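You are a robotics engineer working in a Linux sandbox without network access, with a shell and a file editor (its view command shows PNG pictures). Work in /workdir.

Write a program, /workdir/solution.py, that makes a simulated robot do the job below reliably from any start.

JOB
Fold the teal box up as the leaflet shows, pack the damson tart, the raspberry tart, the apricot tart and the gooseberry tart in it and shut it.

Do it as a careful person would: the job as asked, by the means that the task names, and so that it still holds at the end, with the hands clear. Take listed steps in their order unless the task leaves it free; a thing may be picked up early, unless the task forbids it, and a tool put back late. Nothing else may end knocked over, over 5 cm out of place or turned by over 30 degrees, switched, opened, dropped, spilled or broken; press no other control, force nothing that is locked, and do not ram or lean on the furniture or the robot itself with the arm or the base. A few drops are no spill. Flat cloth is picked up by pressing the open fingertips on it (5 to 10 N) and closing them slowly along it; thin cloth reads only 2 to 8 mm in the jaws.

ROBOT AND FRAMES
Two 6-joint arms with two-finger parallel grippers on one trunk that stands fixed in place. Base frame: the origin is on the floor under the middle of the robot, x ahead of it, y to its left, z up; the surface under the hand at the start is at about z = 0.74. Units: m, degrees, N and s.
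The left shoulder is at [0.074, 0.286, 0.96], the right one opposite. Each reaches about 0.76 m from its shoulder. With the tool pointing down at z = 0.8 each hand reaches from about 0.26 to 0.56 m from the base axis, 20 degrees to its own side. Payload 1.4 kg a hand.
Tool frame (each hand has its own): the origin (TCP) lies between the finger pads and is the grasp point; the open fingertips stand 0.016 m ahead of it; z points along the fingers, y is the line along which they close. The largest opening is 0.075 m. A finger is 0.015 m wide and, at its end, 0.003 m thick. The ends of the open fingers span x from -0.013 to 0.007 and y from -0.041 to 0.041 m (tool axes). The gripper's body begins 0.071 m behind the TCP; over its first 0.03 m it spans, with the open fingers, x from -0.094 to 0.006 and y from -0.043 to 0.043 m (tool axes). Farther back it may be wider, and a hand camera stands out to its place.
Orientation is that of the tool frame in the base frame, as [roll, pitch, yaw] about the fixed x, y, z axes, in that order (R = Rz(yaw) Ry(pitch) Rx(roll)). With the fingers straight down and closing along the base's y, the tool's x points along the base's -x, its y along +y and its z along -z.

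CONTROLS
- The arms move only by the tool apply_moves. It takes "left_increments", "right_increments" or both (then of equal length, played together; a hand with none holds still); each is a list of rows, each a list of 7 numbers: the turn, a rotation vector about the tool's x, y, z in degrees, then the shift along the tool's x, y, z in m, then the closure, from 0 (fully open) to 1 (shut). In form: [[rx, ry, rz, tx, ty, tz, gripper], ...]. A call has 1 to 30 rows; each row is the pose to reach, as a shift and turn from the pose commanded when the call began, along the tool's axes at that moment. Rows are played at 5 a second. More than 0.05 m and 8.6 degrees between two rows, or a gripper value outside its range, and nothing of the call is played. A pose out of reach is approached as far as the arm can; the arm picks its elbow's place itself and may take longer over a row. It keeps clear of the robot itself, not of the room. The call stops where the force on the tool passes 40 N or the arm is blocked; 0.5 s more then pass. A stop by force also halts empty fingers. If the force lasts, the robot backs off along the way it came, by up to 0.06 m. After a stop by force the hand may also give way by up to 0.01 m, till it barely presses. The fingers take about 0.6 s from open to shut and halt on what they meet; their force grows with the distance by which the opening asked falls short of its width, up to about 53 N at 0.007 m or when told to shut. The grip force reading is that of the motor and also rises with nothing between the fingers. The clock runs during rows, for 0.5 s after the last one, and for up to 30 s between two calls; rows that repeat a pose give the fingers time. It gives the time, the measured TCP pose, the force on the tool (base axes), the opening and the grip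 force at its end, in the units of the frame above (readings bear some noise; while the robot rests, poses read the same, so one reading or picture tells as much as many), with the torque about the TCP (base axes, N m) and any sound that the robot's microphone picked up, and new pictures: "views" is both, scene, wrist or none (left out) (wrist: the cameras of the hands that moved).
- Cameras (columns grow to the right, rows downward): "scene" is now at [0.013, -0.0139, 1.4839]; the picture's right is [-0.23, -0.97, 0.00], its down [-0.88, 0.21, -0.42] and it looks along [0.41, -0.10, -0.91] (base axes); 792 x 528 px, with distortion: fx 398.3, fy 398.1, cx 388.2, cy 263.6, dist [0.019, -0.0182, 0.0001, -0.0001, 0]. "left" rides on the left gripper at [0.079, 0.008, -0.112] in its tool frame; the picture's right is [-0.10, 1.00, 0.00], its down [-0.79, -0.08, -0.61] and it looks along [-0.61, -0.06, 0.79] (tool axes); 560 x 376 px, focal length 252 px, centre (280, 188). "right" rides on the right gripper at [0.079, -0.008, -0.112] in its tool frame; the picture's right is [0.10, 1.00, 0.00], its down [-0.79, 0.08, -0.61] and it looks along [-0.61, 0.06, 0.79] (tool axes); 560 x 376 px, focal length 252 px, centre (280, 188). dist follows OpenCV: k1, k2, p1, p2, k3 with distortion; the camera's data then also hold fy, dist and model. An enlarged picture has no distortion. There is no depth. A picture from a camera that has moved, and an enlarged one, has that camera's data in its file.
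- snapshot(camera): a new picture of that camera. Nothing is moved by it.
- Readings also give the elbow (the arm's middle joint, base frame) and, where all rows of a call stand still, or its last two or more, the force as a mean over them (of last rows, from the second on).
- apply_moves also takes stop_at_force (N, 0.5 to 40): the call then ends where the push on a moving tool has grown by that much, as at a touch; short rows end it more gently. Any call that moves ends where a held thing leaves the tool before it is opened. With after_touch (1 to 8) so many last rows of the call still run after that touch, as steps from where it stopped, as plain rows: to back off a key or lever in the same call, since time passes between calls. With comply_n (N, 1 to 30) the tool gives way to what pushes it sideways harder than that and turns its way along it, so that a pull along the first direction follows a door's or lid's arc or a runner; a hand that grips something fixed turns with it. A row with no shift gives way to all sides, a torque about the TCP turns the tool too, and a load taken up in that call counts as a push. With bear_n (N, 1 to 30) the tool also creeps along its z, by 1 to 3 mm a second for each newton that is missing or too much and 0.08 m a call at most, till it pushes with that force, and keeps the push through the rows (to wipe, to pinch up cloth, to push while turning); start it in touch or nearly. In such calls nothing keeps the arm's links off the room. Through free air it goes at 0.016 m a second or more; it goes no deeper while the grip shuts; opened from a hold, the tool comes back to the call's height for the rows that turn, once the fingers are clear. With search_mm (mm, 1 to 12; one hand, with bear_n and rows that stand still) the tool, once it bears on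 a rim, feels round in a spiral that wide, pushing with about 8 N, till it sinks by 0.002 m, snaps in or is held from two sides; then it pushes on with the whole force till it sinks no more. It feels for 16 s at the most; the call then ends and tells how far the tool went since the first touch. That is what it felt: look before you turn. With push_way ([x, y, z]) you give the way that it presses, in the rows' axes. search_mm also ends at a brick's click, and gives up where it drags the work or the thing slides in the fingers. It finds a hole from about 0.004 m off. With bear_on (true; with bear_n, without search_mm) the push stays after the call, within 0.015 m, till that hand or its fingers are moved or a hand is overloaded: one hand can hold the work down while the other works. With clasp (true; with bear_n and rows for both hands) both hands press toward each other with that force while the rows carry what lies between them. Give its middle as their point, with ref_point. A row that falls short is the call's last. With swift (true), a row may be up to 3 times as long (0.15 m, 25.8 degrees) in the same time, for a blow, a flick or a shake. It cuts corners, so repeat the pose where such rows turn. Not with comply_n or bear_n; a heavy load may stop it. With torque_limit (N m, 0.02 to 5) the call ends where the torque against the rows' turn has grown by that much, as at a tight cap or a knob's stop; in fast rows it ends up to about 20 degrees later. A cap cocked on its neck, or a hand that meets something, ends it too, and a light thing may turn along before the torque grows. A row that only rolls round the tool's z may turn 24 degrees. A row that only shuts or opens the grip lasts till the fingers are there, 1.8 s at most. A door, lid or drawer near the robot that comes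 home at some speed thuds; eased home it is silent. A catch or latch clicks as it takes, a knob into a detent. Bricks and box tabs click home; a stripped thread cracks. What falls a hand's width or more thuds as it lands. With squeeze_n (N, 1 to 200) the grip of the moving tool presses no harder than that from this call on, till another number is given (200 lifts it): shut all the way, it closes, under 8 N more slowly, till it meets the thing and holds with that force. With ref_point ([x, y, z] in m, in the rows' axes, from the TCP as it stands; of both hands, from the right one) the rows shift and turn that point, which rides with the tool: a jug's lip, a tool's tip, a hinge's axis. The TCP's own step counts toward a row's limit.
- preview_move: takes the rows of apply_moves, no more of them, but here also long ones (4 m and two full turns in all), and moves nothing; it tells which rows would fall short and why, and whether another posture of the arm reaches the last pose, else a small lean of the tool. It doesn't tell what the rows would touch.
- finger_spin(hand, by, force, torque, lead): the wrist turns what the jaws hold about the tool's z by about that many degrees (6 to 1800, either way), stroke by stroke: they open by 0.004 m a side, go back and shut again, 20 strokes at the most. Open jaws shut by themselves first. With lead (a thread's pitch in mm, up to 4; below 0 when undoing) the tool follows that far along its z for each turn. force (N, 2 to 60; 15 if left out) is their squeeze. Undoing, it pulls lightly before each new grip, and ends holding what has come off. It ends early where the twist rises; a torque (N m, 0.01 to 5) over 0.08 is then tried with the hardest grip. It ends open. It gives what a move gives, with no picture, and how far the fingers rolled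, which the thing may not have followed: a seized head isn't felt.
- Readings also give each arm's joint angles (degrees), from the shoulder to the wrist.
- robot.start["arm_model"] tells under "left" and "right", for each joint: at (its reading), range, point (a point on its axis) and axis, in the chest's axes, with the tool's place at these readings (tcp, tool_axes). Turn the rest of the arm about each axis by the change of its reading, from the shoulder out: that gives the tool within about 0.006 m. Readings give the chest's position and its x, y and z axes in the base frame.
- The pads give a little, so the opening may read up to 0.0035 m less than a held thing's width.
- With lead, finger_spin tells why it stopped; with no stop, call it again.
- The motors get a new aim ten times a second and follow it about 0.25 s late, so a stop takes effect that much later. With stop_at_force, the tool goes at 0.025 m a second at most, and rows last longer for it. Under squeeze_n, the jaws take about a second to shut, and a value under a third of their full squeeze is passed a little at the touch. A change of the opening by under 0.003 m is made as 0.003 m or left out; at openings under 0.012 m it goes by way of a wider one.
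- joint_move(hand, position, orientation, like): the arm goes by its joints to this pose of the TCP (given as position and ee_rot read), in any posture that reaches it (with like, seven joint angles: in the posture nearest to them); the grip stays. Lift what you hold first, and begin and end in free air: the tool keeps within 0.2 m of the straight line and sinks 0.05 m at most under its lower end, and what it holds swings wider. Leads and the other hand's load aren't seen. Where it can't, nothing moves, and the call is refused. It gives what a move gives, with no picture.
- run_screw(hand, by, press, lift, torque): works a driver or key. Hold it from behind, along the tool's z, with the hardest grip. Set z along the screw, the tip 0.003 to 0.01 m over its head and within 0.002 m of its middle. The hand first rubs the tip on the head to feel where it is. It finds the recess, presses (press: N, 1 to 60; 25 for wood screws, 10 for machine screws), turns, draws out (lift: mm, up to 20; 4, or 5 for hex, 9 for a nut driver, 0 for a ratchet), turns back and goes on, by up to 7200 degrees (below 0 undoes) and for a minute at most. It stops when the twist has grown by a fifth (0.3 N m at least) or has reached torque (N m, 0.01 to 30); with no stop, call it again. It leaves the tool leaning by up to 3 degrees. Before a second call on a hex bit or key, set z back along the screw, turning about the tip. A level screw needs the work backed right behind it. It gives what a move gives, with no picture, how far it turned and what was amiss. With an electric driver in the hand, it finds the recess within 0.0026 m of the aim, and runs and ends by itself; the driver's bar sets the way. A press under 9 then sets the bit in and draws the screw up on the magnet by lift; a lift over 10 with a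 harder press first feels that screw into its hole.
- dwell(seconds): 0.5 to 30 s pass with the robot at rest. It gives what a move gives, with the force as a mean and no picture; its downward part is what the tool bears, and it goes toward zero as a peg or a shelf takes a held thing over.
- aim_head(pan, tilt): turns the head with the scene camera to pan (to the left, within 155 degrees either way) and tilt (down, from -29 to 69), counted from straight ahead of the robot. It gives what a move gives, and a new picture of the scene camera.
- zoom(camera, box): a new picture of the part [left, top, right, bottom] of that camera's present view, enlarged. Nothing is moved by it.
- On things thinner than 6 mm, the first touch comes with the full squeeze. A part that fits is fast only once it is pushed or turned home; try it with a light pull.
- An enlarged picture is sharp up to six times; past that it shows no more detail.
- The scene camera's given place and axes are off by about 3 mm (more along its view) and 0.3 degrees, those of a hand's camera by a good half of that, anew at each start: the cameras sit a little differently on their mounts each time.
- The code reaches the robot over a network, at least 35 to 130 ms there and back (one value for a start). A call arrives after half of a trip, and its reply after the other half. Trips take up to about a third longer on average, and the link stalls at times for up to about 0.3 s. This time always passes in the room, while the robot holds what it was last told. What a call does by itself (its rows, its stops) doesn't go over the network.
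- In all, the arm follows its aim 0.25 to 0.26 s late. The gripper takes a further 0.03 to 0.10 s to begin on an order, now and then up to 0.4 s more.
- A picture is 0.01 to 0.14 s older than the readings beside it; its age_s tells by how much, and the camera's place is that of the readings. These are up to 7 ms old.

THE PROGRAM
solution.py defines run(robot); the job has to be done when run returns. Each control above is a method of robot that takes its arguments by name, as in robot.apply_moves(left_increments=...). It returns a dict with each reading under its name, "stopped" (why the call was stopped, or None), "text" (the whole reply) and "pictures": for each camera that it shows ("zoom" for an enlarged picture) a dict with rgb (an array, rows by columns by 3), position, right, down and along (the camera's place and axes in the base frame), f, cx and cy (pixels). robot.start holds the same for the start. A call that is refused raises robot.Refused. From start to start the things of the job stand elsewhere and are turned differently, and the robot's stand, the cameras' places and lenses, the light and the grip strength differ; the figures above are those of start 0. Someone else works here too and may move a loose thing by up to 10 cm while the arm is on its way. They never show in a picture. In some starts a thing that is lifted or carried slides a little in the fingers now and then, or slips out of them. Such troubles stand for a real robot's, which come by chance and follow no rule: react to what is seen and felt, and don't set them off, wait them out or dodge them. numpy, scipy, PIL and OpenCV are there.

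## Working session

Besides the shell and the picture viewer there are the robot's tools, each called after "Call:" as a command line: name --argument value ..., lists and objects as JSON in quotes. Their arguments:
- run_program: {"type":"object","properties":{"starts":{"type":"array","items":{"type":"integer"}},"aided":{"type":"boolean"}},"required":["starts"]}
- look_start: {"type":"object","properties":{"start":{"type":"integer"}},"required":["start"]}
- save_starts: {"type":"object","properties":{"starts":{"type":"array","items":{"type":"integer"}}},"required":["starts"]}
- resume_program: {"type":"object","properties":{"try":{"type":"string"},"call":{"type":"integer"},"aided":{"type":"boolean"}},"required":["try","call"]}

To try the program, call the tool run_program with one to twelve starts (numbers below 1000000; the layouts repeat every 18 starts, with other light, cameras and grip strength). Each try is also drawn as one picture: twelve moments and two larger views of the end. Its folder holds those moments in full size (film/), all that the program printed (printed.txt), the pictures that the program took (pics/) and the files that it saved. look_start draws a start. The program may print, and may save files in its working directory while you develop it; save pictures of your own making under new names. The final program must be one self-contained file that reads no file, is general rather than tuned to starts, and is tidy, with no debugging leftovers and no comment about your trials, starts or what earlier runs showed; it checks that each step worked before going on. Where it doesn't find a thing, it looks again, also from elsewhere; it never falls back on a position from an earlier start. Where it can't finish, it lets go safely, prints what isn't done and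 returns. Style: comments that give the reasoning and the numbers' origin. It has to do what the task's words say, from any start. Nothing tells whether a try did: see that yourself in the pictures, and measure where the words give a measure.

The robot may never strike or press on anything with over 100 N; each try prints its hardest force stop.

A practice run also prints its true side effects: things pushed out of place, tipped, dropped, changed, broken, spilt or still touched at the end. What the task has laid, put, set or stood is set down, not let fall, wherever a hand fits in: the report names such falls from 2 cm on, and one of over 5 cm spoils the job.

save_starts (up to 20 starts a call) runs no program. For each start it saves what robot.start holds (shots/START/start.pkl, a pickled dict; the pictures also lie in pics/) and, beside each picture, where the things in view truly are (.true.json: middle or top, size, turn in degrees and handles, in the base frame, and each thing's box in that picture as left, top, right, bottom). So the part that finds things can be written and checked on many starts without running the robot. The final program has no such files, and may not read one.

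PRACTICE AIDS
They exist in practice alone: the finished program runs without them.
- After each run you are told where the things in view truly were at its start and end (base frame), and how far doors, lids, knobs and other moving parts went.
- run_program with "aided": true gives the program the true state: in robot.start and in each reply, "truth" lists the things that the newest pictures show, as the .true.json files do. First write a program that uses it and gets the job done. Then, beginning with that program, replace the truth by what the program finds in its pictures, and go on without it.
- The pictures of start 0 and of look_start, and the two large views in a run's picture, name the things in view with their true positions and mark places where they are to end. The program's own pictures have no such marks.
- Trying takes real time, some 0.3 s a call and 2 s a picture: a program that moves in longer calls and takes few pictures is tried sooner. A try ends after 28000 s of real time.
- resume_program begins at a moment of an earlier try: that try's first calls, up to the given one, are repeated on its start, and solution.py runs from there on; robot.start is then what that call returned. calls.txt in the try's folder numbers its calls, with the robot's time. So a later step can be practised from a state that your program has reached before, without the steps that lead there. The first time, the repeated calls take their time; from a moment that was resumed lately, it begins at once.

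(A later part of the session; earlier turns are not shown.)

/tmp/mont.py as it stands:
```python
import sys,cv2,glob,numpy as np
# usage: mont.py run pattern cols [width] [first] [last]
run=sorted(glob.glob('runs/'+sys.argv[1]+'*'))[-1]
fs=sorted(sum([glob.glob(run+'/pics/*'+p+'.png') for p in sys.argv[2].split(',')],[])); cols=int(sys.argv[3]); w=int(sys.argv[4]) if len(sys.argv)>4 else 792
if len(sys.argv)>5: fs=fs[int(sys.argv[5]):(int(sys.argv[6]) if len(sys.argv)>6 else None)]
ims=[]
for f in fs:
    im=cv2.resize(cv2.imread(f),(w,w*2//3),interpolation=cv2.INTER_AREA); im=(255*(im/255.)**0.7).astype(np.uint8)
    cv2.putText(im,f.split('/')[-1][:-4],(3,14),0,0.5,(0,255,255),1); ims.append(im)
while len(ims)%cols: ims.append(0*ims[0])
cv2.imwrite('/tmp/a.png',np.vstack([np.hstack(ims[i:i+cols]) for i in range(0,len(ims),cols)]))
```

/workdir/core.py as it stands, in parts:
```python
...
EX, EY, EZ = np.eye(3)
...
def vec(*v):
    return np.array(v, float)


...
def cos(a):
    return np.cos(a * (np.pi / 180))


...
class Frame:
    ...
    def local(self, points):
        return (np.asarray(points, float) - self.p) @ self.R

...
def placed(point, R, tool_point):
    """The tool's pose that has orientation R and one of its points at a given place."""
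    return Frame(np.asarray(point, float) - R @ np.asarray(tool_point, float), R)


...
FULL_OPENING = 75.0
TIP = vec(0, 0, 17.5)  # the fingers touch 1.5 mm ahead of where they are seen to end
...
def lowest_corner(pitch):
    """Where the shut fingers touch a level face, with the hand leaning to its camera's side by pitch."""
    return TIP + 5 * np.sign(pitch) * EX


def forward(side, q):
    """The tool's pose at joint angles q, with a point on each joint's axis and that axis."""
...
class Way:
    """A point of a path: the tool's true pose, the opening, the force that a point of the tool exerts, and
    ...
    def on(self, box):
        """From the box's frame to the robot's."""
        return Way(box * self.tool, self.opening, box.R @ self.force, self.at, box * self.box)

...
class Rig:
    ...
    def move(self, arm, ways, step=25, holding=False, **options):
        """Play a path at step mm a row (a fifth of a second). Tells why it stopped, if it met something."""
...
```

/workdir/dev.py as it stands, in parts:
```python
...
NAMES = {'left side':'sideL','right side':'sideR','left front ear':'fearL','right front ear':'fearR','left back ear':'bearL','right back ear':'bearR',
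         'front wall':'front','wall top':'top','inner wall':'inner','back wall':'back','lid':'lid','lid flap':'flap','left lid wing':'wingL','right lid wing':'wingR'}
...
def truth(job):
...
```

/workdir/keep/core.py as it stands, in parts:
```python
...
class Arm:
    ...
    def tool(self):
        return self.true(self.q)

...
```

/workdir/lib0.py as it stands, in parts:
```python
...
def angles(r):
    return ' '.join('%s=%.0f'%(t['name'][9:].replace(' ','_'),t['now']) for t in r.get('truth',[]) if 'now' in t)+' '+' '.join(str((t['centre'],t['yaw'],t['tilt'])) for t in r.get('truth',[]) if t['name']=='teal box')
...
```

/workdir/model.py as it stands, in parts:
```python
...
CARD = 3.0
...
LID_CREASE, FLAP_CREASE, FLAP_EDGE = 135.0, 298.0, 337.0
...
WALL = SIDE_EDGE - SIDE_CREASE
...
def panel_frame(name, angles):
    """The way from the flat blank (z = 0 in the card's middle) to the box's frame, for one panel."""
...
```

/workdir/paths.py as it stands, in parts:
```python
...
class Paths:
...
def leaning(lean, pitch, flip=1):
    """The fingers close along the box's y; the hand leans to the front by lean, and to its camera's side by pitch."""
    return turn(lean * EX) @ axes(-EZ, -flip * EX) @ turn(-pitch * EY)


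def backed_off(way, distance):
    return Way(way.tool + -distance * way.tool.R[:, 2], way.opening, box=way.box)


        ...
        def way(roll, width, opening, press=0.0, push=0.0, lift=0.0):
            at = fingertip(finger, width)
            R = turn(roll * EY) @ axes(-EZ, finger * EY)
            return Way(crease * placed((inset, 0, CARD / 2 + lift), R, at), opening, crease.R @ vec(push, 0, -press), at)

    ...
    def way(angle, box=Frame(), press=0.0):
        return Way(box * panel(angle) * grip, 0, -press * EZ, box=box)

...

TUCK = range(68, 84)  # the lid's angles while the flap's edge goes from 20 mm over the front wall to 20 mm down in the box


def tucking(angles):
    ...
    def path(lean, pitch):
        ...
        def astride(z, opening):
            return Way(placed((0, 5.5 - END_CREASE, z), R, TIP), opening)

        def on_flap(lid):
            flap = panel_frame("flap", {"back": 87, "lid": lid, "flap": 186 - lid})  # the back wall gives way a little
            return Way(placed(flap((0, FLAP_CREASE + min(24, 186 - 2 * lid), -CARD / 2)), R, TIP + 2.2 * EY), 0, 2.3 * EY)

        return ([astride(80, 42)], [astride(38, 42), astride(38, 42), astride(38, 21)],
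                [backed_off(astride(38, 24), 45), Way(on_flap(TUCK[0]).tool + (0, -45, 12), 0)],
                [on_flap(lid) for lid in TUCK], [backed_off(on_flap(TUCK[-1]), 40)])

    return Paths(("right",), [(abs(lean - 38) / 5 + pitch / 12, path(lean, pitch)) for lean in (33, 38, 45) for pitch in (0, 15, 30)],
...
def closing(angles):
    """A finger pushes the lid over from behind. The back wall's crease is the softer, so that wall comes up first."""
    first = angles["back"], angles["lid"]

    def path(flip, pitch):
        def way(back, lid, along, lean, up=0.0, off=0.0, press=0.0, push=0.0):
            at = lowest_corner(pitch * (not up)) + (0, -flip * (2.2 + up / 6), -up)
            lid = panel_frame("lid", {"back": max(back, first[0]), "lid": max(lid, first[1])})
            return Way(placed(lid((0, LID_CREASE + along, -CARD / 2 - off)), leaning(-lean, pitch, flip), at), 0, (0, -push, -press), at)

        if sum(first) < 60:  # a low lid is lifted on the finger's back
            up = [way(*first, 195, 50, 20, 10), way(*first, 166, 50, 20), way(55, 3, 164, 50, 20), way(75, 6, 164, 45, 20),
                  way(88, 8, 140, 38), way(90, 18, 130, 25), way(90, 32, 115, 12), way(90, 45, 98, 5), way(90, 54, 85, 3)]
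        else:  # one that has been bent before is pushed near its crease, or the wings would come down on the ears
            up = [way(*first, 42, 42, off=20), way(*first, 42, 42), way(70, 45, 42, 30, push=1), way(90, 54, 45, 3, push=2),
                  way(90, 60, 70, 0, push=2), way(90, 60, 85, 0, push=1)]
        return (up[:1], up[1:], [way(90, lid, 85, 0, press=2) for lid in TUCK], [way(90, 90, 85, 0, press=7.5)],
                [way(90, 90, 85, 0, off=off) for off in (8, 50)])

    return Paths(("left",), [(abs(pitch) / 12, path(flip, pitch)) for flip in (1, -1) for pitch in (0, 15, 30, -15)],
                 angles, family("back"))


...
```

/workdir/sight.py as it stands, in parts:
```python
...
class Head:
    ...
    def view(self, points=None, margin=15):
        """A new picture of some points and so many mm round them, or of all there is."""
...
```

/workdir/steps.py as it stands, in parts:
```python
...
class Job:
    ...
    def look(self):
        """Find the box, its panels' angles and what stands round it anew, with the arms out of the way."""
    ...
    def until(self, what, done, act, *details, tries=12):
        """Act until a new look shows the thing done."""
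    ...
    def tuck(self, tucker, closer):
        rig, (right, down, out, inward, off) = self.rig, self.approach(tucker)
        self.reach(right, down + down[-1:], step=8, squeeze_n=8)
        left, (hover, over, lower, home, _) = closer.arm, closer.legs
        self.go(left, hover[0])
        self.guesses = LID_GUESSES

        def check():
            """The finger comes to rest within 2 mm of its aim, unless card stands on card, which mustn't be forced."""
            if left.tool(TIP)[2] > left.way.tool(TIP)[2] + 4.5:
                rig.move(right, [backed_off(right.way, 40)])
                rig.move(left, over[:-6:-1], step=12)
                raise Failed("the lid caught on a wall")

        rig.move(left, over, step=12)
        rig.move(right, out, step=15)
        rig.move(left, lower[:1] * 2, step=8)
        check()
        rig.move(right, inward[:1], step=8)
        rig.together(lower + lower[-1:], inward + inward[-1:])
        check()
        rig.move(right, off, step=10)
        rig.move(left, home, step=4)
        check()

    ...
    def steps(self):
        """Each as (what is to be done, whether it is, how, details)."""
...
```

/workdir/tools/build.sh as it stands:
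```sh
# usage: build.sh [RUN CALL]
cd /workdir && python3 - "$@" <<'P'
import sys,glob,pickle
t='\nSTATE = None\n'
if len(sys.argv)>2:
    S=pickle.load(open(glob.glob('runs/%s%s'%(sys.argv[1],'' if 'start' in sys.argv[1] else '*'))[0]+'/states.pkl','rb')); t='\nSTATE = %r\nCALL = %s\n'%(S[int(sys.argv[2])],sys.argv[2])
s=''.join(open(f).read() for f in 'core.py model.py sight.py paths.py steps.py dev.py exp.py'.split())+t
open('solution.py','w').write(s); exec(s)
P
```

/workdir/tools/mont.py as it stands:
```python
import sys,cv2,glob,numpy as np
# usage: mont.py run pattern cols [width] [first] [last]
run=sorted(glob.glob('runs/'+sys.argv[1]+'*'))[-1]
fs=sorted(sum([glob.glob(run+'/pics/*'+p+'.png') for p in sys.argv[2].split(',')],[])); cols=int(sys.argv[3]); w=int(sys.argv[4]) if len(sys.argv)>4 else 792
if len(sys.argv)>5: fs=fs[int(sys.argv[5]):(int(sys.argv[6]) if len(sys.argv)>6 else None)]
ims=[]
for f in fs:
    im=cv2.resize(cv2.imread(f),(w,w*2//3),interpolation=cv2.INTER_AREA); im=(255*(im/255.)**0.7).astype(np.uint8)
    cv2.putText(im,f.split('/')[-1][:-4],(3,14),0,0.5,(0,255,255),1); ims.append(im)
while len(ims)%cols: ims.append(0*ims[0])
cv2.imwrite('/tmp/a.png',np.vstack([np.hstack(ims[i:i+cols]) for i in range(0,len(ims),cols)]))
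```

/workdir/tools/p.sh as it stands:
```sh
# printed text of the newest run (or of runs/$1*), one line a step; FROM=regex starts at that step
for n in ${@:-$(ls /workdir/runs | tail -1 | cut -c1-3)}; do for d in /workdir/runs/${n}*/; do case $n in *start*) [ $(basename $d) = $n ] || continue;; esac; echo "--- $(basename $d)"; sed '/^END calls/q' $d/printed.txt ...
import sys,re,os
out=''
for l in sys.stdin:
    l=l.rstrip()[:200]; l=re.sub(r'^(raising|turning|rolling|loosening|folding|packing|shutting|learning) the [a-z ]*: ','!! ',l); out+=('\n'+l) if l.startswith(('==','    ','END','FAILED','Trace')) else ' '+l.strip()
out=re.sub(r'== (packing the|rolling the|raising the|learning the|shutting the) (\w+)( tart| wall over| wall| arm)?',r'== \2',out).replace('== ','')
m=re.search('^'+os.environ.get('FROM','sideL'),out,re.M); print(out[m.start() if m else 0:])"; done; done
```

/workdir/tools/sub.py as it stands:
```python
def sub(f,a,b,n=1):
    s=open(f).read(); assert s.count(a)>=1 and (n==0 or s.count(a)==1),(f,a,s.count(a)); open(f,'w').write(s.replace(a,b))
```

View /tmp/a.png

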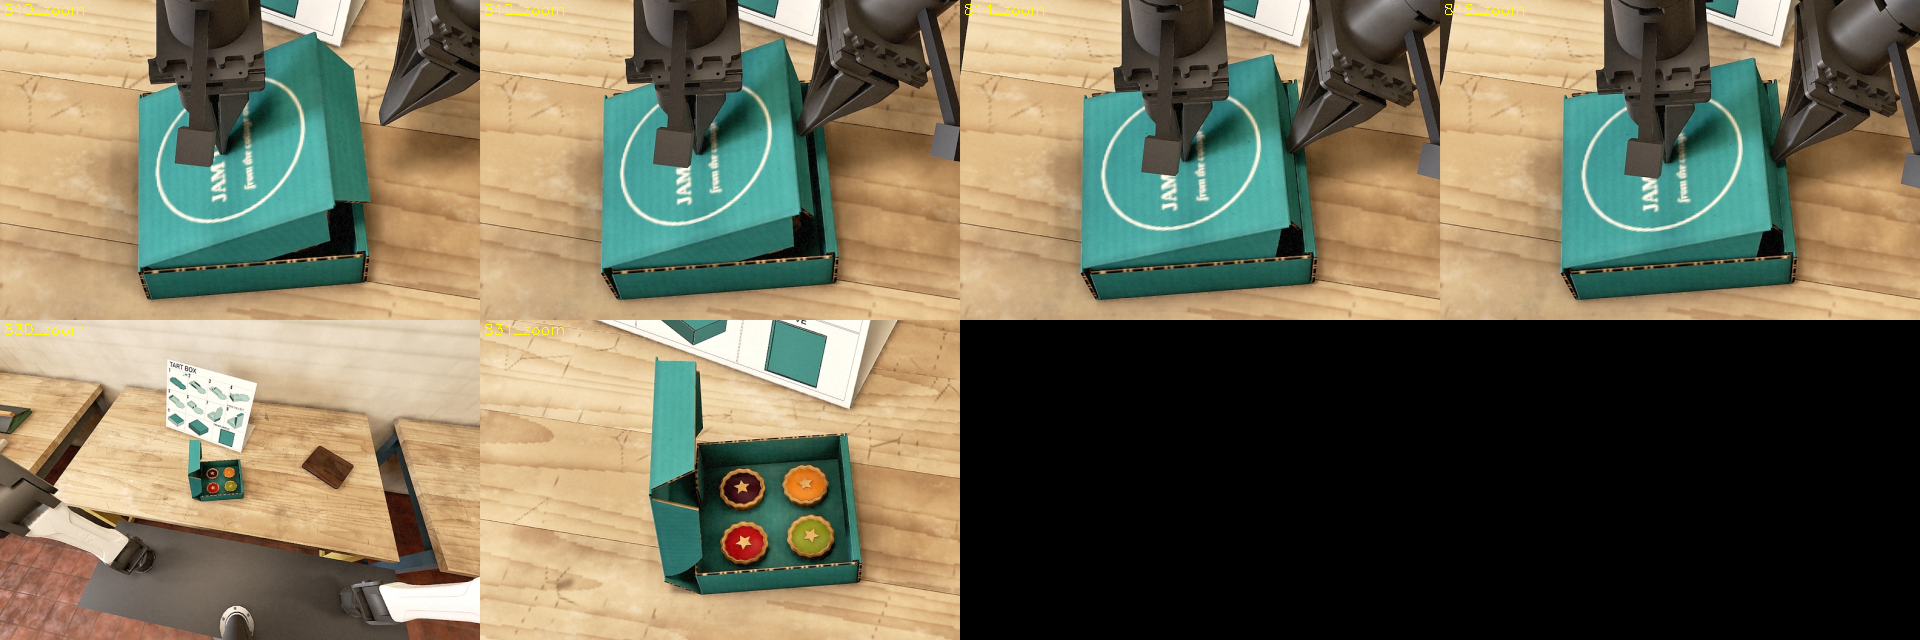

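```bash
cd /workdir && mkdir -p keep/c13 && cp core.py model.py sight.py paths.py steps.py main.py keep/c13/
python3 - <<'E'
exec(open('tools/sub.py').read())
sub('paths.py', '''TUCK = range(68, 84)  # the lid's angles while the flap's edge goes from 20 mm over the front wall to 20 mm down in the box
''', '''# The hands close in on the flap and the back wall, go down with the lid, and ease off once the flap is in.
# Each entry is the lid's angle, how far the hands have closed in, and the share of their push.
TUCK = ([(68, t, t) for t in np.linspace(0, 1, 6)] + [(lid, 1, 1) for lid in np.arange(68, 83, 1.25)]
        + [(83 + 4 * t, 1, 1 - t) for t in (0.2, 0.4, 0.6, 0.8, 1, 1)])


def flap_push(angles):
    """What it takes to hold the flap at 110 degrees; the edge clears the wall from 96 on."""
    return 0.085 * (110 - min(angles["flap"], 70))
''')
sub('paths.py', '''        def on_flap(lid):
            flap = panel_frame("flap", {"back": 87, "lid": lid, "flap": 186 - lid})  # the back wall gives way a little
            return Way(placed(flap((0, FLAP_CREASE + min(24, 186 - 2 * lid), -CARD / 2)), R, TIP + 2.2 * EY), 0, 2.3 * EY)

        return ([astride(80, 42)], [astride(38, 42), astride(38, 42), astride(38, 21)],
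                [backed_off(astride(38, 24), 45), Way(on_flap(TUCK[0]).tool + (0, -45, 12), 0)],
                [on_flap(lid) for lid in TUCK], [backed_off(on_flap(TUCK[-1]), 40)])
''', '''        def on_flap(lid, near, share):
            flap = panel_frame("flap", {"back": 90, "lid": lid, "flap": 186 - lid})
            lever = min(26, flap((0, FLAP_CREASE, 0))[2] - WALL - 8)
            point = flap((0, FLAP_CREASE + lever, -CARD / 2)) + (1 - near) * vec(0, -28, 8)
            return Way(placed(point, R, TIP + 2.2 * EY), 0, share * flap_push(angles) * EY)

        return ([astride(80, 42)], [astride(38, 42), astride(38, 42), astride(38, 21)],
                [backed_off(astride(38, 24), 45), on_flap(TUCK[0][0], -0.6, 0)],
                [on_flap(*entry) for entry in TUCK], [backed_off(on_flap(*TUCK[-1]), 40)])
''')
sub('paths.py', '''    """A finger pushes the lid over from behind. The back wall's crease is the softer, so that wall comes up first."""
''', '''    """A finger pushes the lid over from behind. The back wall's crease is the softer, so that wall comes up first.

    Then the hand opens, and its other finger stands behind that wall: the table alone wouldn't bear the push on the flap.
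    """
''')
sub('paths.py', '''        if sum(first) < 60:  # a low lid is lifted on the finger's back
''', '''        def spanning(lid, near=0.0, share=0.0, press=3.5, off=0.0, height=36.0):
            at = lowest_corner(pitch) - flip * FULL_OPENING / 2 * EY
            point = panel_frame("lid", {"back": 90, "lid": lid})((0, LID_CREASE + 44 + lid / 5 + 10 * near, -CARD / 2))
            lean = np.degrees(np.arcsin((point[2] - height) / FULL_OPENING))
            force = 0, -max(share * flap_push(angles), press * cos(lid)), -press
            return Way(placed(point + off * EZ, leaning(-lean, pitch, flip), at), FULL_OPENING, force, at)

        if sum(first) < 60:  # a low lid is lifted on the finger's back
''')
sub('paths.py', '''way(90, 54, 45, 3, push=2),
                  way(90, 60, 70, 0, push=2), way(90, 60, 85, 0, push=1)]
        return (up[:1], up[1:], [way(90, lid, 85, 0, press=2) for lid in TUCK], [way(90, 90, 85, 0, press=7.5)],
                [way(90, 90, 85, 0, off=off) for off in (8, 50)])
''', '''way(90, 54, 45, 3, push=2)]
        return (up[:1], up[1:] + [spanning(58, height=64)], [spanning(*entry) for entry in TUCK], [spanning(90, press=9)],
                [spanning(90, press=0, off=off) for off in (6, 50)])
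''')
sub('steps.py', '''            if left.tool(TIP)[2] > left.way.tool(TIP)[2] + 4.5:
''', '''            if left.tool(left.way.at)[2] > left.way.tool(left.way.at)[2] + 4.5:
''')
sub('steps.py', '''rig.together(lower + lower[-1:], inward + inward[-1:])''', '''rig.together(lower, inward)''')
E
cat > exp.py <<'E'
def snap(job, tag=''):
    job.head.view(job.box(np.array(list(itertools.product((-90, 90), (-110, 110), (0, 130))), float)), 5); T = {NAMES[t['name'][9:]]: t['now'] for t in job.rig.robot.truth if 'now' in t}
    e = lambda a: (job.box.local(a.tool(a.way.at)) - job.box.local(a.way.tool(a.way.at)))[1:]; b = truth(job)[0]
    print('   ', tag, job.rig.robot.pics, 'B%.0f L%.0f F%.0f' % tuple(T.get(k, -1) for k in ('back', 'lid', 'flap')), 'l', e(job.left), 'r', e(job.right), 'box %.0f' % (job.box.local(b.p)[1] - BIAS[0]) if b else '')
BIAS = [0]; SPOIL = 0
def main(job):
    job.look(); move = job.rig.move; BIAS[0] = job.box.local(truth(job)[0].p)[1]
    def moved(arm, ways, *a, **k):
        r = move(arm, ways, *a, **k)
        if sys._getframe(1).f_code.co_name in ('tuck', 'shut'): snap(job, arm.name[0])
        return r
    job.rig.move = moved; tog = job.rig.together
    def together(a, b):
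        for i, j in ((0, 7), (7, 13), (13, 18), (18, 30)): tog(a[i:j], b[i:j]); snap(job, 'T%d' % j)
    job.rig.together = together; tuck = job.tuck
    def spoiled(tucker, closer):
        tucker.legs[3] = [Way(w.tool + job.box.R @ vec(0, -SPOIL, 0), 0) for w in tucker.legs[3]]; job.tuck = tuck; tuck(tucker, closer)
    if SPOIL: job.tuck = spoiled
    what, done, *act = job.steps()[19]; job.until(what, done, *act, tries=3 if SPOIL else 1)
E
sh tools/build.sh 080_start80 728; cat tools/sims.sh; cat tools/sim.py | head -70; timeout 500 sh tools/sims.sh 8 3
```

```text
export OMP_NUM_THREADS=1 OPENBLAS_NUM_THREADS=1; cd /workdir; echo ${@:-$(seq 0 17)} | xargs -n1 -P2 python3 tools/sim.py 2>&1
# usage: sim.py layouts...   dry run of the whole job with an ideal robot (env SEED, SHOVE=mm)
exec(open('/workdir/tools/env.py').read())
class Ideal:
    Refused=Failed
    def __init__(s): s.start=R.start; s.r=dict(R.start); s.calls=0; s.tart=False
    def pose(s,h): return Frame(vec(*s.r[h+'_position'])*1000,Rotation.from_euler('xyz',s.r[h+'_ee_rot'],degrees=True).as_matrix())
    def put(s,h,T):
        s.r=dict(s.r); s.calls+=1
        s.r.update({h+'_position':T.p/1000,h+'_ee_rot':Rotation.from_matrix(T.R).as_euler('xyz',degrees=True),h+'_joint angles':np.insert(inverse(1 if h=='left' else -1,T),2,0)}); return s.r
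    def apply_moves(s,**k):
        for h in ('left','right'):
            if h+'_increments' in k:
                rows=np.vstack([np.zeros(7),k[h+'_increments']]); assert len(rows)<32
                for a,b in zip(rows,rows[1:]):
                    if np.linalg.norm(a[3:6]-b[3:6])>.05 or np.linalg.norm(rotvec(turn(a[:3]).T@turn(b[:3])))>8.6: raise Failed('REFUSED row')
                r=rows[-1]; s.put(h,s.pose(h)*Frame(r[3:6]*1000,turn(r[:3]))); s.r[h+'_opening']=max(.075*(1-r[6]),.05*s.tart)
        return s.r
    def joint_move(s,hand,position,orientation,like): return s.put(hand,Frame(vec(*position)*1000,Rotation.from_euler('xyz',orientation,degrees=True).as_matrix()))
    def dwell(s,seconds): return s.r
def sim(n,seed=0,shove=0):
    rnd=np.random.default_rng(seed*100+n); job=env(n); rb=job.rig.robot=Ideal(); log=[]; last={}
    for arm in (job.left,job.right):
        arm.correct(USUAL_ERROR+rnd.normal(0,.6,14)*ERROR_SPREAD); arm.calibrated=arm.parked=True; arm.take(rb.r); arm.settle()
    def look():
        job.park(job.left); job.park(job.right); job.guesses=[]; job.take_stock()
    arrange,shift,bend,pack,press=job.arrange,job.shift,job.bend,job.pack,job.press
    def arranged(*a,**k): last['p']=arrange(*a,**k); log.append(','.join('%s%.0f'%(p.arm.name[0],p.merit) for p in last['p'])); return last['p']
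    def jiggle(s):
        old=job.box; job.box=job.box*level(*rnd.normal(0,s,2),0,rnd.normal(0,s/3))
    def shifted(goal,paths,slide):
        old=job.box; inside=[k for k in job.tarts if job.is_packed(k)]
        if not shift(goal,paths,slide): log.append('NO'); return False
        if paths is dragging: job.box=old.toward(job.box,rnd.uniform(.65,.95))
        jiggle(1.5); log.append('%s(%.0f %.0f %.0f)'%('>~'[paths is dragging],*job.box.p[:2],job.box.yaw))
        for k in inside: job.tarts[k]=job.box(old.local(job.tarts[k]))
        return True
    def bent(name,*a):
        a0=job.angles[name]
        try: bend(name,*a)
        finally: job.angles[name]=a0
        job.angles[name]={'side':77 if a0>28 else 46,'flap':71}.get(name[:4],86); jiggle(3)
    def packed():
        rb.tart=True; name=[k for k in FILLINGS if not job.is_packed(k)][0]
        try: pack()
        finally: rb.tart=False
        p=last['p'][0].legs[3][0].tool((0,0,9)); job.tarts[name]=vec(*p[:2],743)
    def pressed(plan): job.approach(plan); job.rig.move(plan.arm,plan.legs[1]); job.rig.clicks=2
    rbk,pn=job.raise_back,job.pinch
    def backed(): rbk(); job.angles.update(back=rnd.uniform(24.5,30),lid=rnd.uniform(-3,3))
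    def pinched(name): rb.tart=1.3; pn(name); rb.tart=False; job.angles[name]=rnd.uniform(13.5,17)
    job.raise_back,job.pinch=backed,pinched
    shut=job.shut
    def closed(): shut(); job.tarts={}
    job.shut=closed
    job.look,job.arrange,job.shift,job.bend,job.pack,job.press=look,arranged,shifted,bent,packed,pressed
    job.box_moved=lambda:False; job.hand_view=lambda arm:None; job.find_tart=lambda v,name,near:near
    t=time.time(); when=rnd.integers(2,20) if shove else -1
    try:
        for i,st in enumerate(job.steps()):
            if i==when:
                room=job.free_room(); inside=[k for k in job.tarts if job.is_packed(k)]
                for _ in range(50):
                    a=rnd.uniform(0,360); d=vec(cos(a),sin(a),0)*shove
                    if room(job.box+d)>10 and job.footing(job.box+d)>-10:
                        job.box=job.box+d; log.append('SHOVE(%.0f %.0f)'%tuple(job.box.p[:2]))
                        for k in inside: job.tarts[k]=job.tarts[k]+d
                        break
            if not st[1](): log.append('|'+(st[3] if len(st)>3 else st[0].split()[2])[:5])
            job.until(*st)
    except Failed as e: log.append('FAILED %s'%e)
8  18s |sideL l8 >(403 239 14) l5 l5 |sideR l8 >(347 200 35) l4 l7 |fearL >(359 240 9) l8 |fearR >(363 240 5) l5 |front l8,r4 l8 |bearR r6,l6 |bearL r6,l8 |wingL l8 |wingR l8 |back l6 |wingR >(321 398 -30) l3 |wingL l4 |flap >(416 143 15) l6 |damso r-0 |raspb r-0 |apric r-0 |goose r-0 |lid r7,l8
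3  25s |sideL ~(448 294 -12) l8 l8 >(356 241 10) l6 |sideR l8 >(379 199 45) l6 l6 |fearL >(361 241 10) l8 |fearR l4 |front l8,r4 l8 |bearR r6,l6 |bearL r6,l8 |wingL >(362 237 -0) l8 |wingR l8 |back l6 |wingR >(516 175 46) >(537 157 58) >(519 156 62) >(519 158 65) l2 |wingL >(549 148 50) l5 |flap l6 |damso r-1 |raspb r-1 |apric l1 |goose l1 |lid >(421 141 10) r8,l7
```

Call:
resume_program --try "080_start80" --call 728 --aided true

```text
start 80: the program ran to its end; ended at 2188 s after 45 calls; force stops 0; side effects: none; picture: runs/085_start80/film.png
truly, at the start (base frame, m): teal box middle [0.388, 0.035, 0.741], turned -2.0 degrees; damson tart middle [0.526, -0.325, 0.761], turned -32.0 degrees; teal box inside top [0.388, 0.037, 0.743], turned -2.0 degrees; raspberry tart middle [0.598, -0.369, 0.761], turned -9.0 degrees; apricot tart middle [0.574, -0.248, 0.761], turned 14.0 degrees; gooseberry tart middle [0.645, -0.293, 0.761], turned 37.0 degrees; teal box left side middle [0.282, 0.039, 0.741], turned to 0.0 degrees (shut 90.0, open 0.0); teal box left back ear middle [0.286, 0.149, 0.741], turned to 0.0 degrees (shut 90.0, open 0.0); teal box left front ear middle [0.278, -0.074, 0.741], turned to -0.0 degrees (shut 90.0, open 0.0); teal box back wall middle [0.391, 0.146, 0.741], turned to -0.0 degrees (shut 90.0, open 0.0); teal box front wall middle [0.384, -0.076, 0.741], turned to -0.0 degrees (shut 90.0, open 0.0); teal box wall top middle [0.383, -0.103, 0.741], turned to -0.0 degrees (shut 90.0, open 0.0); teal box left lid wing middle [0.3, 0.258, 0.741], turned to 0.0 degrees (shut 90.0, open 0.0); teal box inner wall middle [0.382, -0.13, 0.741], turned to 0.0 degrees (shut 90.0, open 0.0); teal box right side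 middle [0.493, 0.031, 0.741], turned to 0.0 degrees (shut 90.0, open 0.0); teal box lid middle [0.395, 0.251, 0.741], turned to 0.0 degrees (shut 90.0, open 0.0)
truly, at the end (base frame, m): teal box middle [0.424, 0.141, 0.741], turned 15.0 degrees
truly, parts that move: teal box left side turns from 90 (shut) to 0 (open) degrees: 0 at the start, 0 to 89.5 on the way, 89.5 at the end; teal box left back ear turns from 90 (shut) to 0 (open) degrees: 0 at the start, 0 to 90 on the way, 89.4 at the end; teal box left front ear turns from 90 (shut) to 0 (open) degrees: -0 at the start, -0 to 89.6 on the way, 89.6 at the end; teal box back wall turns from 90 (shut) to 0 (open) degrees: -0 at the start, -0 to 90.5 on the way, 87.4 at the end; teal box front wall turns from 90 (shut) to 0 (open) degrees: -0 at the start, -0 to 89.4 on the way, 89.4 at the end; teal box wall top turns from 90 (shut) to 0 (open) degrees: -0 at the start, -0 to 85.6 on the way, 85.5 at the end; teal box left lid wing turns from 90 (shut) to 0 (open) degrees: 0 at the start, 0 to 87.8 on the way, 87.8 at the end; teal box inner wall turns from 90 (shut) to 0 (open) degrees: 0 at the start, 0 to 93.6 on the way, 93.6 at the end




















































































































































































































































































































































































































































































































































































































































































































































































































































































































































































































































































































































































































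


































































































































































































































































































































































































































































































































































































































































































































































































































































































































































































































































































































































































































































































































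#773 s97 (424 137 15) back=87 lid=97 flap=90
```

```bash
cd /workdir && grep -v '^$' runs/085_start80/printed.txt | cut -c1-200;  python3 tools/mont.py 085 zoom 4 480 4 16
```

```text
#734 s97 (423 141 15) front=90 back=28 flap=71 bearR=87 wingR=87 bearL=87 wingL=85 damson at [37.2 37. ] raspberry at [-34.2  35.8] apricot at [ 36.1 -35.1] gooseberry at [-31.2 -36.7] clicks 2
  shut r8 l8
    l 4 B90 L54 F71 l [-1.5 -0.1] r [-0.  -0.6] box -3
    r 5 B90 L54 F71 l [-1.4 -0. ] r [1.3 0.6] box -3
    l 6 B90 L63 F71 l [ 0.2 -0.7] r [1.3 1.1] box -3
    r 7 B90 L63 F71 l [ 0.3 -0.8] r [-0.6  0.8] box -3
    T7 8 B90 L65 F120 l [ 0.7 -2.6] r [4.2 2.4] box -3
    T13 9 B90 L72 F117 l [-1.7 -0.2] r [5.4 2.6] box -3
    T18 10 B90 L76 F112 l [-1.8  1.6] r [5.2 1.3] box -3
    T30 11 B89 L86 F93 l [ 1.3 -0.9] r [-0.9 -1.2] box -3
    r 12 B88 L86 F92 l [ 1.4 -0.9] r [-1.  -1.4] box -3
    l 13 B87 L94 F86 l [ 2.7 -5.6] r [-0.9 -1.2] box -2
    l 14 B87 L94 F86 l [ 0.6 -0.7] r [-0.9 -1.2] box -2
    l 15 B87 L94 F86 l [ 1.2 -0.6] r [-0.9 -1.2] box -2
#773 s97 (424 137 15) back=87 lid=97 flap=90
END calls 773 real 126s
#773 s97 (424 137 15) back=87 lid=97 flap=90
```

View /tmp/a.png

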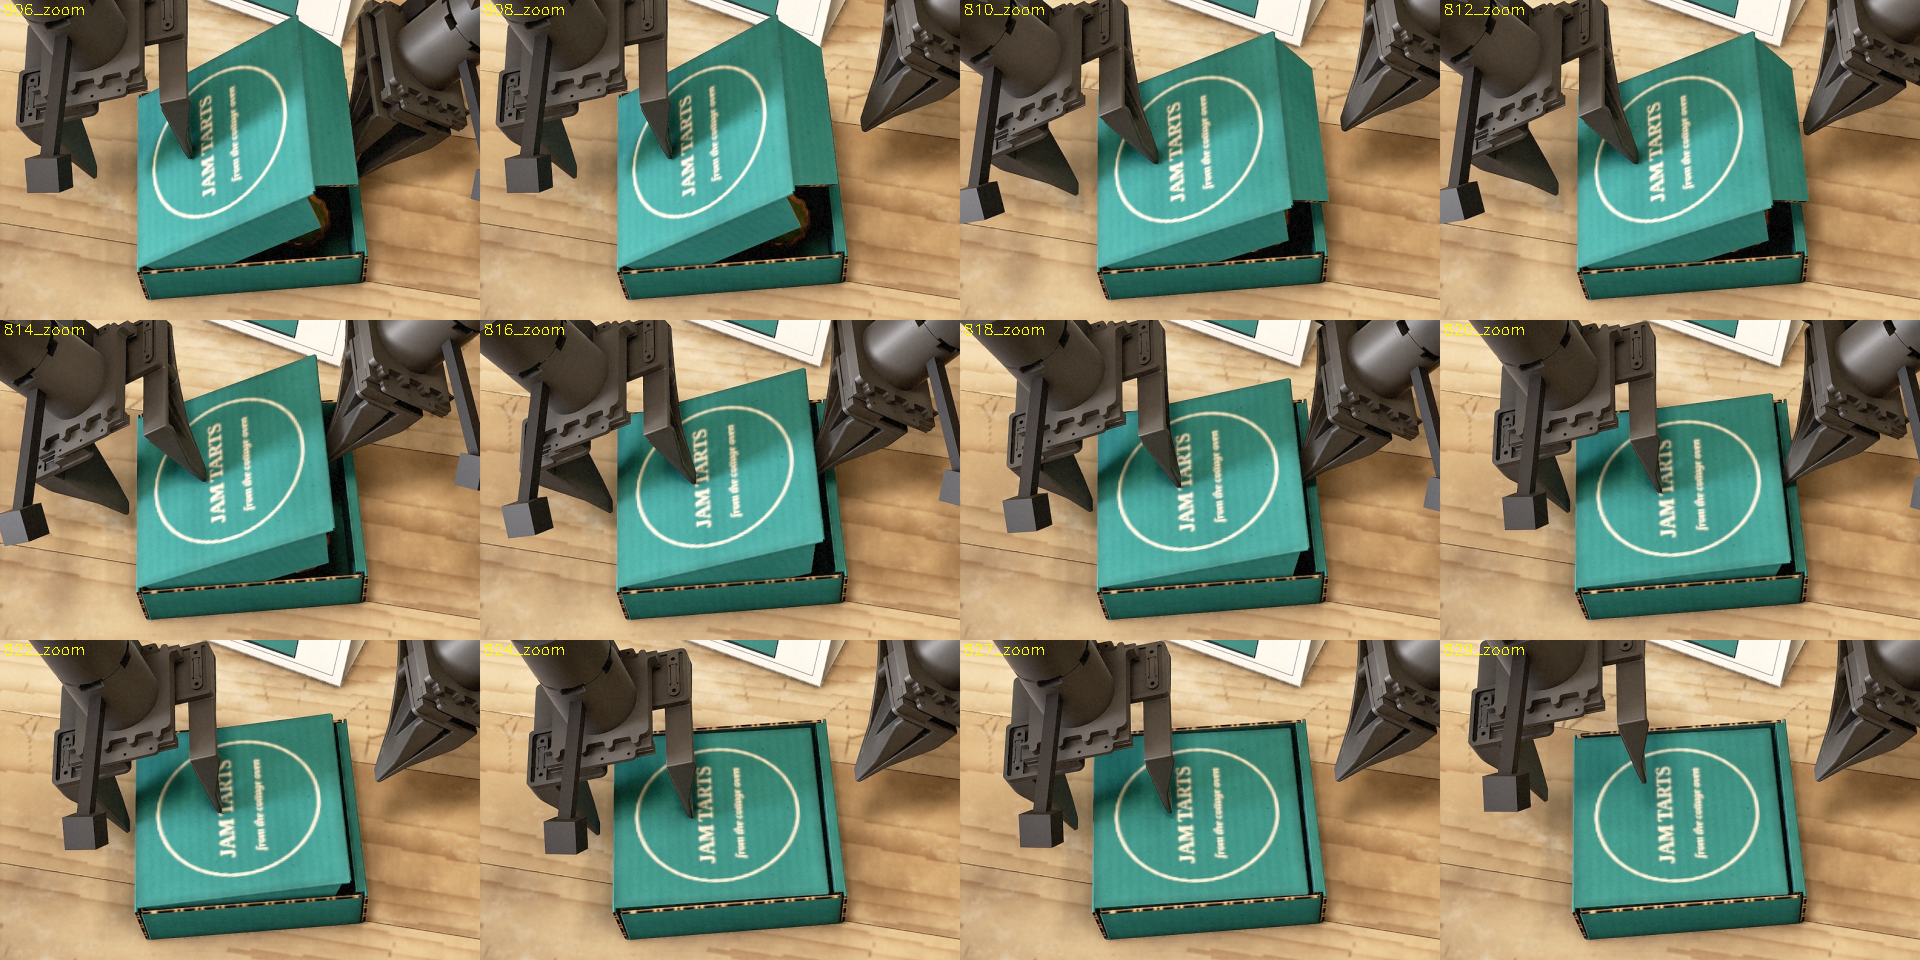

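```bash
cd /workdir && python3 - <<'E'
exec(open('tools/sub.py').read())
sub('paths.py','return 0.085 * (110','return 0.07 * (110')
sub('paths.py','spanning(90, press=9)','spanning(90, press=7.5)')
sub('exp.py','SPOIL = 0','SPOIL = 9')
E
sh tools/build.sh 080_start80 728
```

```text
(no output)
```

Call:
resume_program --try "080_start80" --call 728 --aided true

```text
start 80: the program ran to its end; ended at 2264 s after 81 calls; force stops 0; side effects: none; picture: runs/086_start80/film.png
truly, at the start (base frame, m): teal box middle [0.388, 0.035, 0.741], turned -2.0 degrees; damson tart middle [0.526, -0.325, 0.761], turned -32.0 degrees; teal box inside top [0.388, 0.037, 0.743], turned -2.0 degrees; raspberry tart middle [0.598, -0.369, 0.761], turned -9.0 degrees; apricot tart middle [0.574, -0.248, 0.761], turned 14.0 degrees; gooseberry tart middle [0.645, -0.293, 0.761], turned 37.0 degrees; teal box left side middle [0.282, 0.039, 0.741], turned to 0.0 degrees (shut 90.0, open 0.0); teal box left back ear middle [0.286, 0.149, 0.741], turned to 0.0 degrees (shut 90.0, open 0.0); teal box left front ear middle [0.278, -0.074, 0.741], turned to -0.0 degrees (shut 90.0, open 0.0); teal box back wall middle [0.391, 0.146, 0.741], turned to -0.0 degrees (shut 90.0, open 0.0); teal box front wall middle [0.384, -0.076, 0.741], turned to -0.0 degrees (shut 90.0, open 0.0); teal box wall top middle [0.383, -0.103, 0.741], turned to -0.0 degrees (shut 90.0, open 0.0); teal box left lid wing middle [0.3, 0.258, 0.741], turned to 0.0 degrees (shut 90.0, open 0.0); teal box inner wall middle [0.382, -0.13, 0.741], turned to 0.0 degrees (shut 90.0, open 0.0); teal box right side middle [0.493, 0.031, 0.741], turned to 0.0 degrees (shut 90.0, open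 0.0); teal box lid middle [0.395, 0.251, 0.741], turned to 0.0 degrees (shut 90.0, open 0.0)
truly, at the end (base frame, m): teal box middle [0.426, 0.138, 0.741], turned 15.0 degrees
truly, parts that move: teal box left side turns from 90 (shut) to 0 (open) degrees: 0 at the start, 0 to 89.4 on the way, 89.4 at the end; teal box left back ear turns from 90 (shut) to 0 (open) degrees: 0 at the start, 0 to 90.1 on the way, 89.4 at the end; teal box left front ear turns from 90 (shut) to 0 (open) degrees: -0 at the start, -0 to 89.6 on the way, 89.6 at the end; teal box back wall turns from 90 (shut) to 0 (open) degrees: -0 at the start, -0 to 90.6 on the way, 87.4 at the end; teal box front wall turns from 90 (shut) to 0 (open) degrees: -0 at the start, -0 to 89.4 on the way, 89.4 at the end; teal box wall top turns from 90 (shut) to 0 (open) degrees: -0 at the start, -0 to 85.6 on the way, 85.5 at the end; teal box left lid wing turns from 90 (shut) to 0 (open) degrees: 0 at the start, 0 to 87.7 on the way, 87.7 at the end; teal box inner wall turns from 90 (shut) to 0 (open) degrees: 0 at the start, 0 to 93.6 on the way, 93.6 at the end























































































































































































































































































































































































































































































































































































































































































































































































































































































































































































































































































































































































































































































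













































































































































































































































































































































































































































































































































































































































































































































































































































































































































































































































































































































































































































#809 s94 (425 134 15) back=88 lid=92 flap=90 bearL=82 wingL=89
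```

```bash
cd /workdir && grep -v '^$' runs/086_start80/printed.txt | cut -c1-200
```

```text
#734 s97 (423 141 15) front=90 back=28 flap=71 bearR=87 wingR=87 bearL=87 wingL=85 damson at [37.2 37. ] raspberry at [-34.2  35.8] apricot at [ 36.1 -35.1] gooseberry at [-31.2 -36.7] clicks 2
  shut r8 l8
    l 4 B90 L55 F71 l [-2.8 -0.4] r [-0.3 -1.1] box -3
    r 5 B90 L55 F71 l [-2.7 -0.4] r [ 1.5 -0.4] box -3
    l 6 B90 L62 F71 l [ 0.6 -0.2] r [ 1. -1.] box -3
    r 7 B90 L62 F71 l [ 0.6 -0.2] r [-0.2  0.1] box -3
    T7 8 B90 L66 F95 l [ 0.3 -3.3] r [-2.2  0.1] box -4
    T13 9 B90 L72 F93 l [-1.  -1.1] r [-1.3 -1.1] box -4
    T18 10 B90 L75 F90 l [-1.9  2.3] r [-1.3 -0.3] box -4
    T30 11 B91 L75 F90 l [-0.5  7.2] r [-1.  -2.3] box -6
shutting the lid: the lid caught on a wall
#771 s92 (425 132 15) back=50 lid=43
  shut r8 l8
    l 15 B84 L66 F72 l [-1.6 -2.8] r [ 0.  -0.3] box -1
    r 16 B84 L66 F72 l [-1.5 -2.9] r [-0.1 -0.7] box -1
    l 17 B87 L70 F72 l [ 0.5 -2.6] r [-0.1 -0.1] box -1
    r 18 B87 L70 F72 l [ 0.5 -2.6] r [0.7 1.5] box -1
    T7 19 B85 L75 F96 l [ 2.3 -5. ] r [3.5 3.1] box 4
    T13 20 B86 L80 F97 l [ 2.4 -3.3] r [5.  3.5] box 4
    T18 21 B90 L81 F95 l [ 0.5 -1.8] r [4.8 3.5] box 4
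    T30 22 B89 L87 F92 l [ 2.8 -2.4] r [0.5 0.6] box 4
    r 23 B89 L87 F92 l [ 2.8 -2.4] r [ 0.9 -1.5] box 4
    l 24 B87 L93 F87 l [ 2.9 -4.4] r [ 0.9 -1.6] box 4
    l 25 B87 L93 F87 l [ 1.  -1.1] r [ 0.9 -1.6] box 4
    l 26 B87 L93 F87 l [ 1.2 -1.5] r [ 0.9 -1.6] box 4
#809 s94 (425 134 15) back=88 lid=92 flap=90 bearL=82 wingL=89
END calls 809 real 199s
#809 s94 (425 134 15) back=88 lid=92 flap=90 bearL=82 wingL=89
```

```bash
cd /workdir && python3 - <<'E'
exec(open('tools/sub.py').read())
sub('paths.py','return 0.07 * (110','return 0.075 * (110')
sub('paths.py','lid / 5 + 10 * near','lid / 5 + 13 * near')
sub('paths.py','lever = min(26,','lever = min(30,')
E
cp exp.py keep/exp_shut.py; FROM='damson' sh tools/p.sh 080_start79; sed -n '585,700p' runs/080_start79/calls.txt | awk '{printf "%s:%s:%s ", $1,$2,substr($4,1,1)}'; ls runs/080_start79 runs/080_start79/film; grep -v '^$' runs/081*/printed.txt | tail -30 | cut -c1-200
```

```text
--- 080_start79
damson ->(420 120 15) #539 s97 (425 119 15) pack r3 #555 s97 (425 119 15) damson at [32.1 33.2]
raspberry pack r3 #571 s97 (425 119 15) raspberry at [ 34.1 -33.6]
apricot pack r3 #587 s96 (425 119 15) apricot at [-34.2  36.1]
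gooseberry pack r3 #603 s96 (425 119 15) gooseberry at [-34.6 -34.4]
lid shut r7 l8 #627 s95 (425 116 15) back=90 lid=94 flap=91
END calls 627 real 3290s
585:1672.5:j 586:1672.5:z 587:1672.8:z 588:1682.3:a 589:1683.4:d 590:1683.5:z 591:1685.4:a 592:1687.0:a 593:1688.4:a 594:1693.2:a 595:1693.3:z 596:1695.7:a 597:1697.1:a 598:1699.0:a 599:1705.7:a 600:1709.5:a 601:1710.3:j 602:1710.4:z 603:1710.7:z 604:1720.2:a 605:1722.8:a 606:1722.9:z 607:1726.6:a 608:1731.1:a 609:1737.8:a 610:1739.8:a 611:1741.6:a 612:1743.0:a 613:1744.8:a 614:1748.8:a 615:1750.2:a 616:1751.6:a 617:1764.2:d 618:1766.0:a 619:1767.0:a 620:1773.8:a 621:1775.8:a 622:1776.6:j 623:1783.3:a 624:1785.5:a 625:1786.3:j 626:1786.4:z 627:1786.7:z runs/080_start79:
calls.txt
film.png
printed.txt
solution.py
states.pkl
runs/081_start75/printed.txt:FAILED the box is not to be seen
runs/081_start75/printed.txt:END calls 16 real 22s
runs/081_start75/printed.txt:FAILED the box is not to be seen
runs/081_start79/printed.txt:#8 s83 (482 118 -16)
runs/081_start79/printed.txt:#11 s97 (482 118 -16)
runs/081_start79/printed.txt:== learning the right arm
runs/081_start79/printed.txt:#54 s97 (482 118 -16)
runs/081_start79/printed.txt:#57 s97 (482 118 -16)
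runs/081_start79/printed.txt:== damson 2 12 59>45.6/3.7 45.6/2.1 45.6/2.3 | 60>46.4/3.1 46.4/1.9 46.4/1.6 | 59>47.6/9.1 45.6/3.0 45.6/2.5 | 60>48.4/0.9 44.8/3.0 44.8/2.5 | 58>44.0/5.0 44.0/3.8 44.0/3.
runs/081_start79/printed.txt:== raspberry 3 12 60>46.4/3.1 46.4/1.9 46.4/2.4 | 60>47.2/4.9 43.2/4.9 43.2/4.3 | 60>46.8/4.0 46.4/1.8 46.4/2.5 | 60>46.4/9.5 44.8/3.3 44.8/3.0 | 60>47.6/2.2 44.0/3.4 44.0
runs/081_start79/printed.txt:== apricot 4.5 12 59>46.0/4.2 45.6/3.3 45.6/2.8 | 58>45.6/4.4 42.0/5.3 42.0/5.8 | 59>48.0/2.4 44.4/4.1 44.4/3.7 | 60>46.4/10.8 45.2/2.9 45.2/3.4 | 60>44.8/6.9 44.0/3.0 44.
runs/081_start79/printed.txt:== gooseberry 6 12 58>46.0/5.3 42.4/6.1 42.4/6.0 | 58>45.6/10.2 41.2/6.8 41.2/7.0 | 59>45.6/11.3 41.6/6.6 41.6/6.8 | 60>47.2/11.5 43.2/4.2 43.2/4.9 | 59>45.2/2.5 42.0/5.9 
runs/081_start79/printed.txt:#281 s97 (482 118 -16)
runs/081_start79/printed.txt:END calls 281 real 334s
runs/081_start79/printed.txt:#281 s97 (482 118 -16)
runs/081_start85/printed.txt:#8 s87 (408 85 13)
runs/081_start85/printed.txt:#11 s96 (407 85 13)
runs/081_start85/printed.txt:== learning the right arm
runs/081_start85/printed.txt:#53 s96 (407 85 13)
runs/081_start85/printed.txt:#56 s96 (407 85 13)
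runs/081_start85/printed.txt:== damson 2 12 59>44.9/4.2 44.6/1.9 44.7/3.7 | 60>46.7/2.9 46.4/1.7 46.4/1.1 | 59>44.5/4.5 44.1/2.9 44.1/2.7 | 60>47.6/7.3 46.4/1.4 46.4/1.7 | 60>43.7/4.5 43.4/3.6 43.4/3.
runs/081_start85/printed.txt:== raspberry 3 12 60>48.6/1.2 44.9/2.5 44.9/2.3 | 59>46.4/8.6 45.1/2.1 45.1/1.6 | 60>46.4/9.6 44.9/2.4 44.9/2.1 | 59>45.8/4.0 45.5/2.2 45.5/2.1 | 60>48.2/14.2 44.9/2.5 44.
runs/081_start85/printed.txt:   STOP #191 row 3 (right hand): the held thing left the tool
runs/081_start85/printed.txt:== apricot 4.5 12 60>46.3/9.2 42.0/5.2 41.9/4.8 | 59>43.6/5.3 43.0/3.4 43.0/3.4 | 59>46.5/1.6 25.6/0.0 6.8/4.2 | 59>46.1/7.9 40.8/5.5 40.8/5.2 | 59>46.5/1.4 43.2/3.5 43.2/
runs/081_start85/printed.txt:== gooseberry 6 12 59>45.6/9.3 41.3/5.9 41.3/5.6 | 60>46.5/2.2 41.2/6.2 41.3/6.5 | 60>45.4/2.2 42.1/4.9 42.1/4.1 | 59>46.0/4.2 42.4/4.4 42.3/4.1 | 60>47.8/1.5 41.3/5.7 41.
runs/081_start85/printed.txt:#280 s96 (407 85 13)
runs/081_start85/printed.txt:END calls 280 real 338s
runs/081_start85/printed.txt:#280 s96 (407 85 13)ls: cannot access 'runs/080_start79/film': No such file or directory
```

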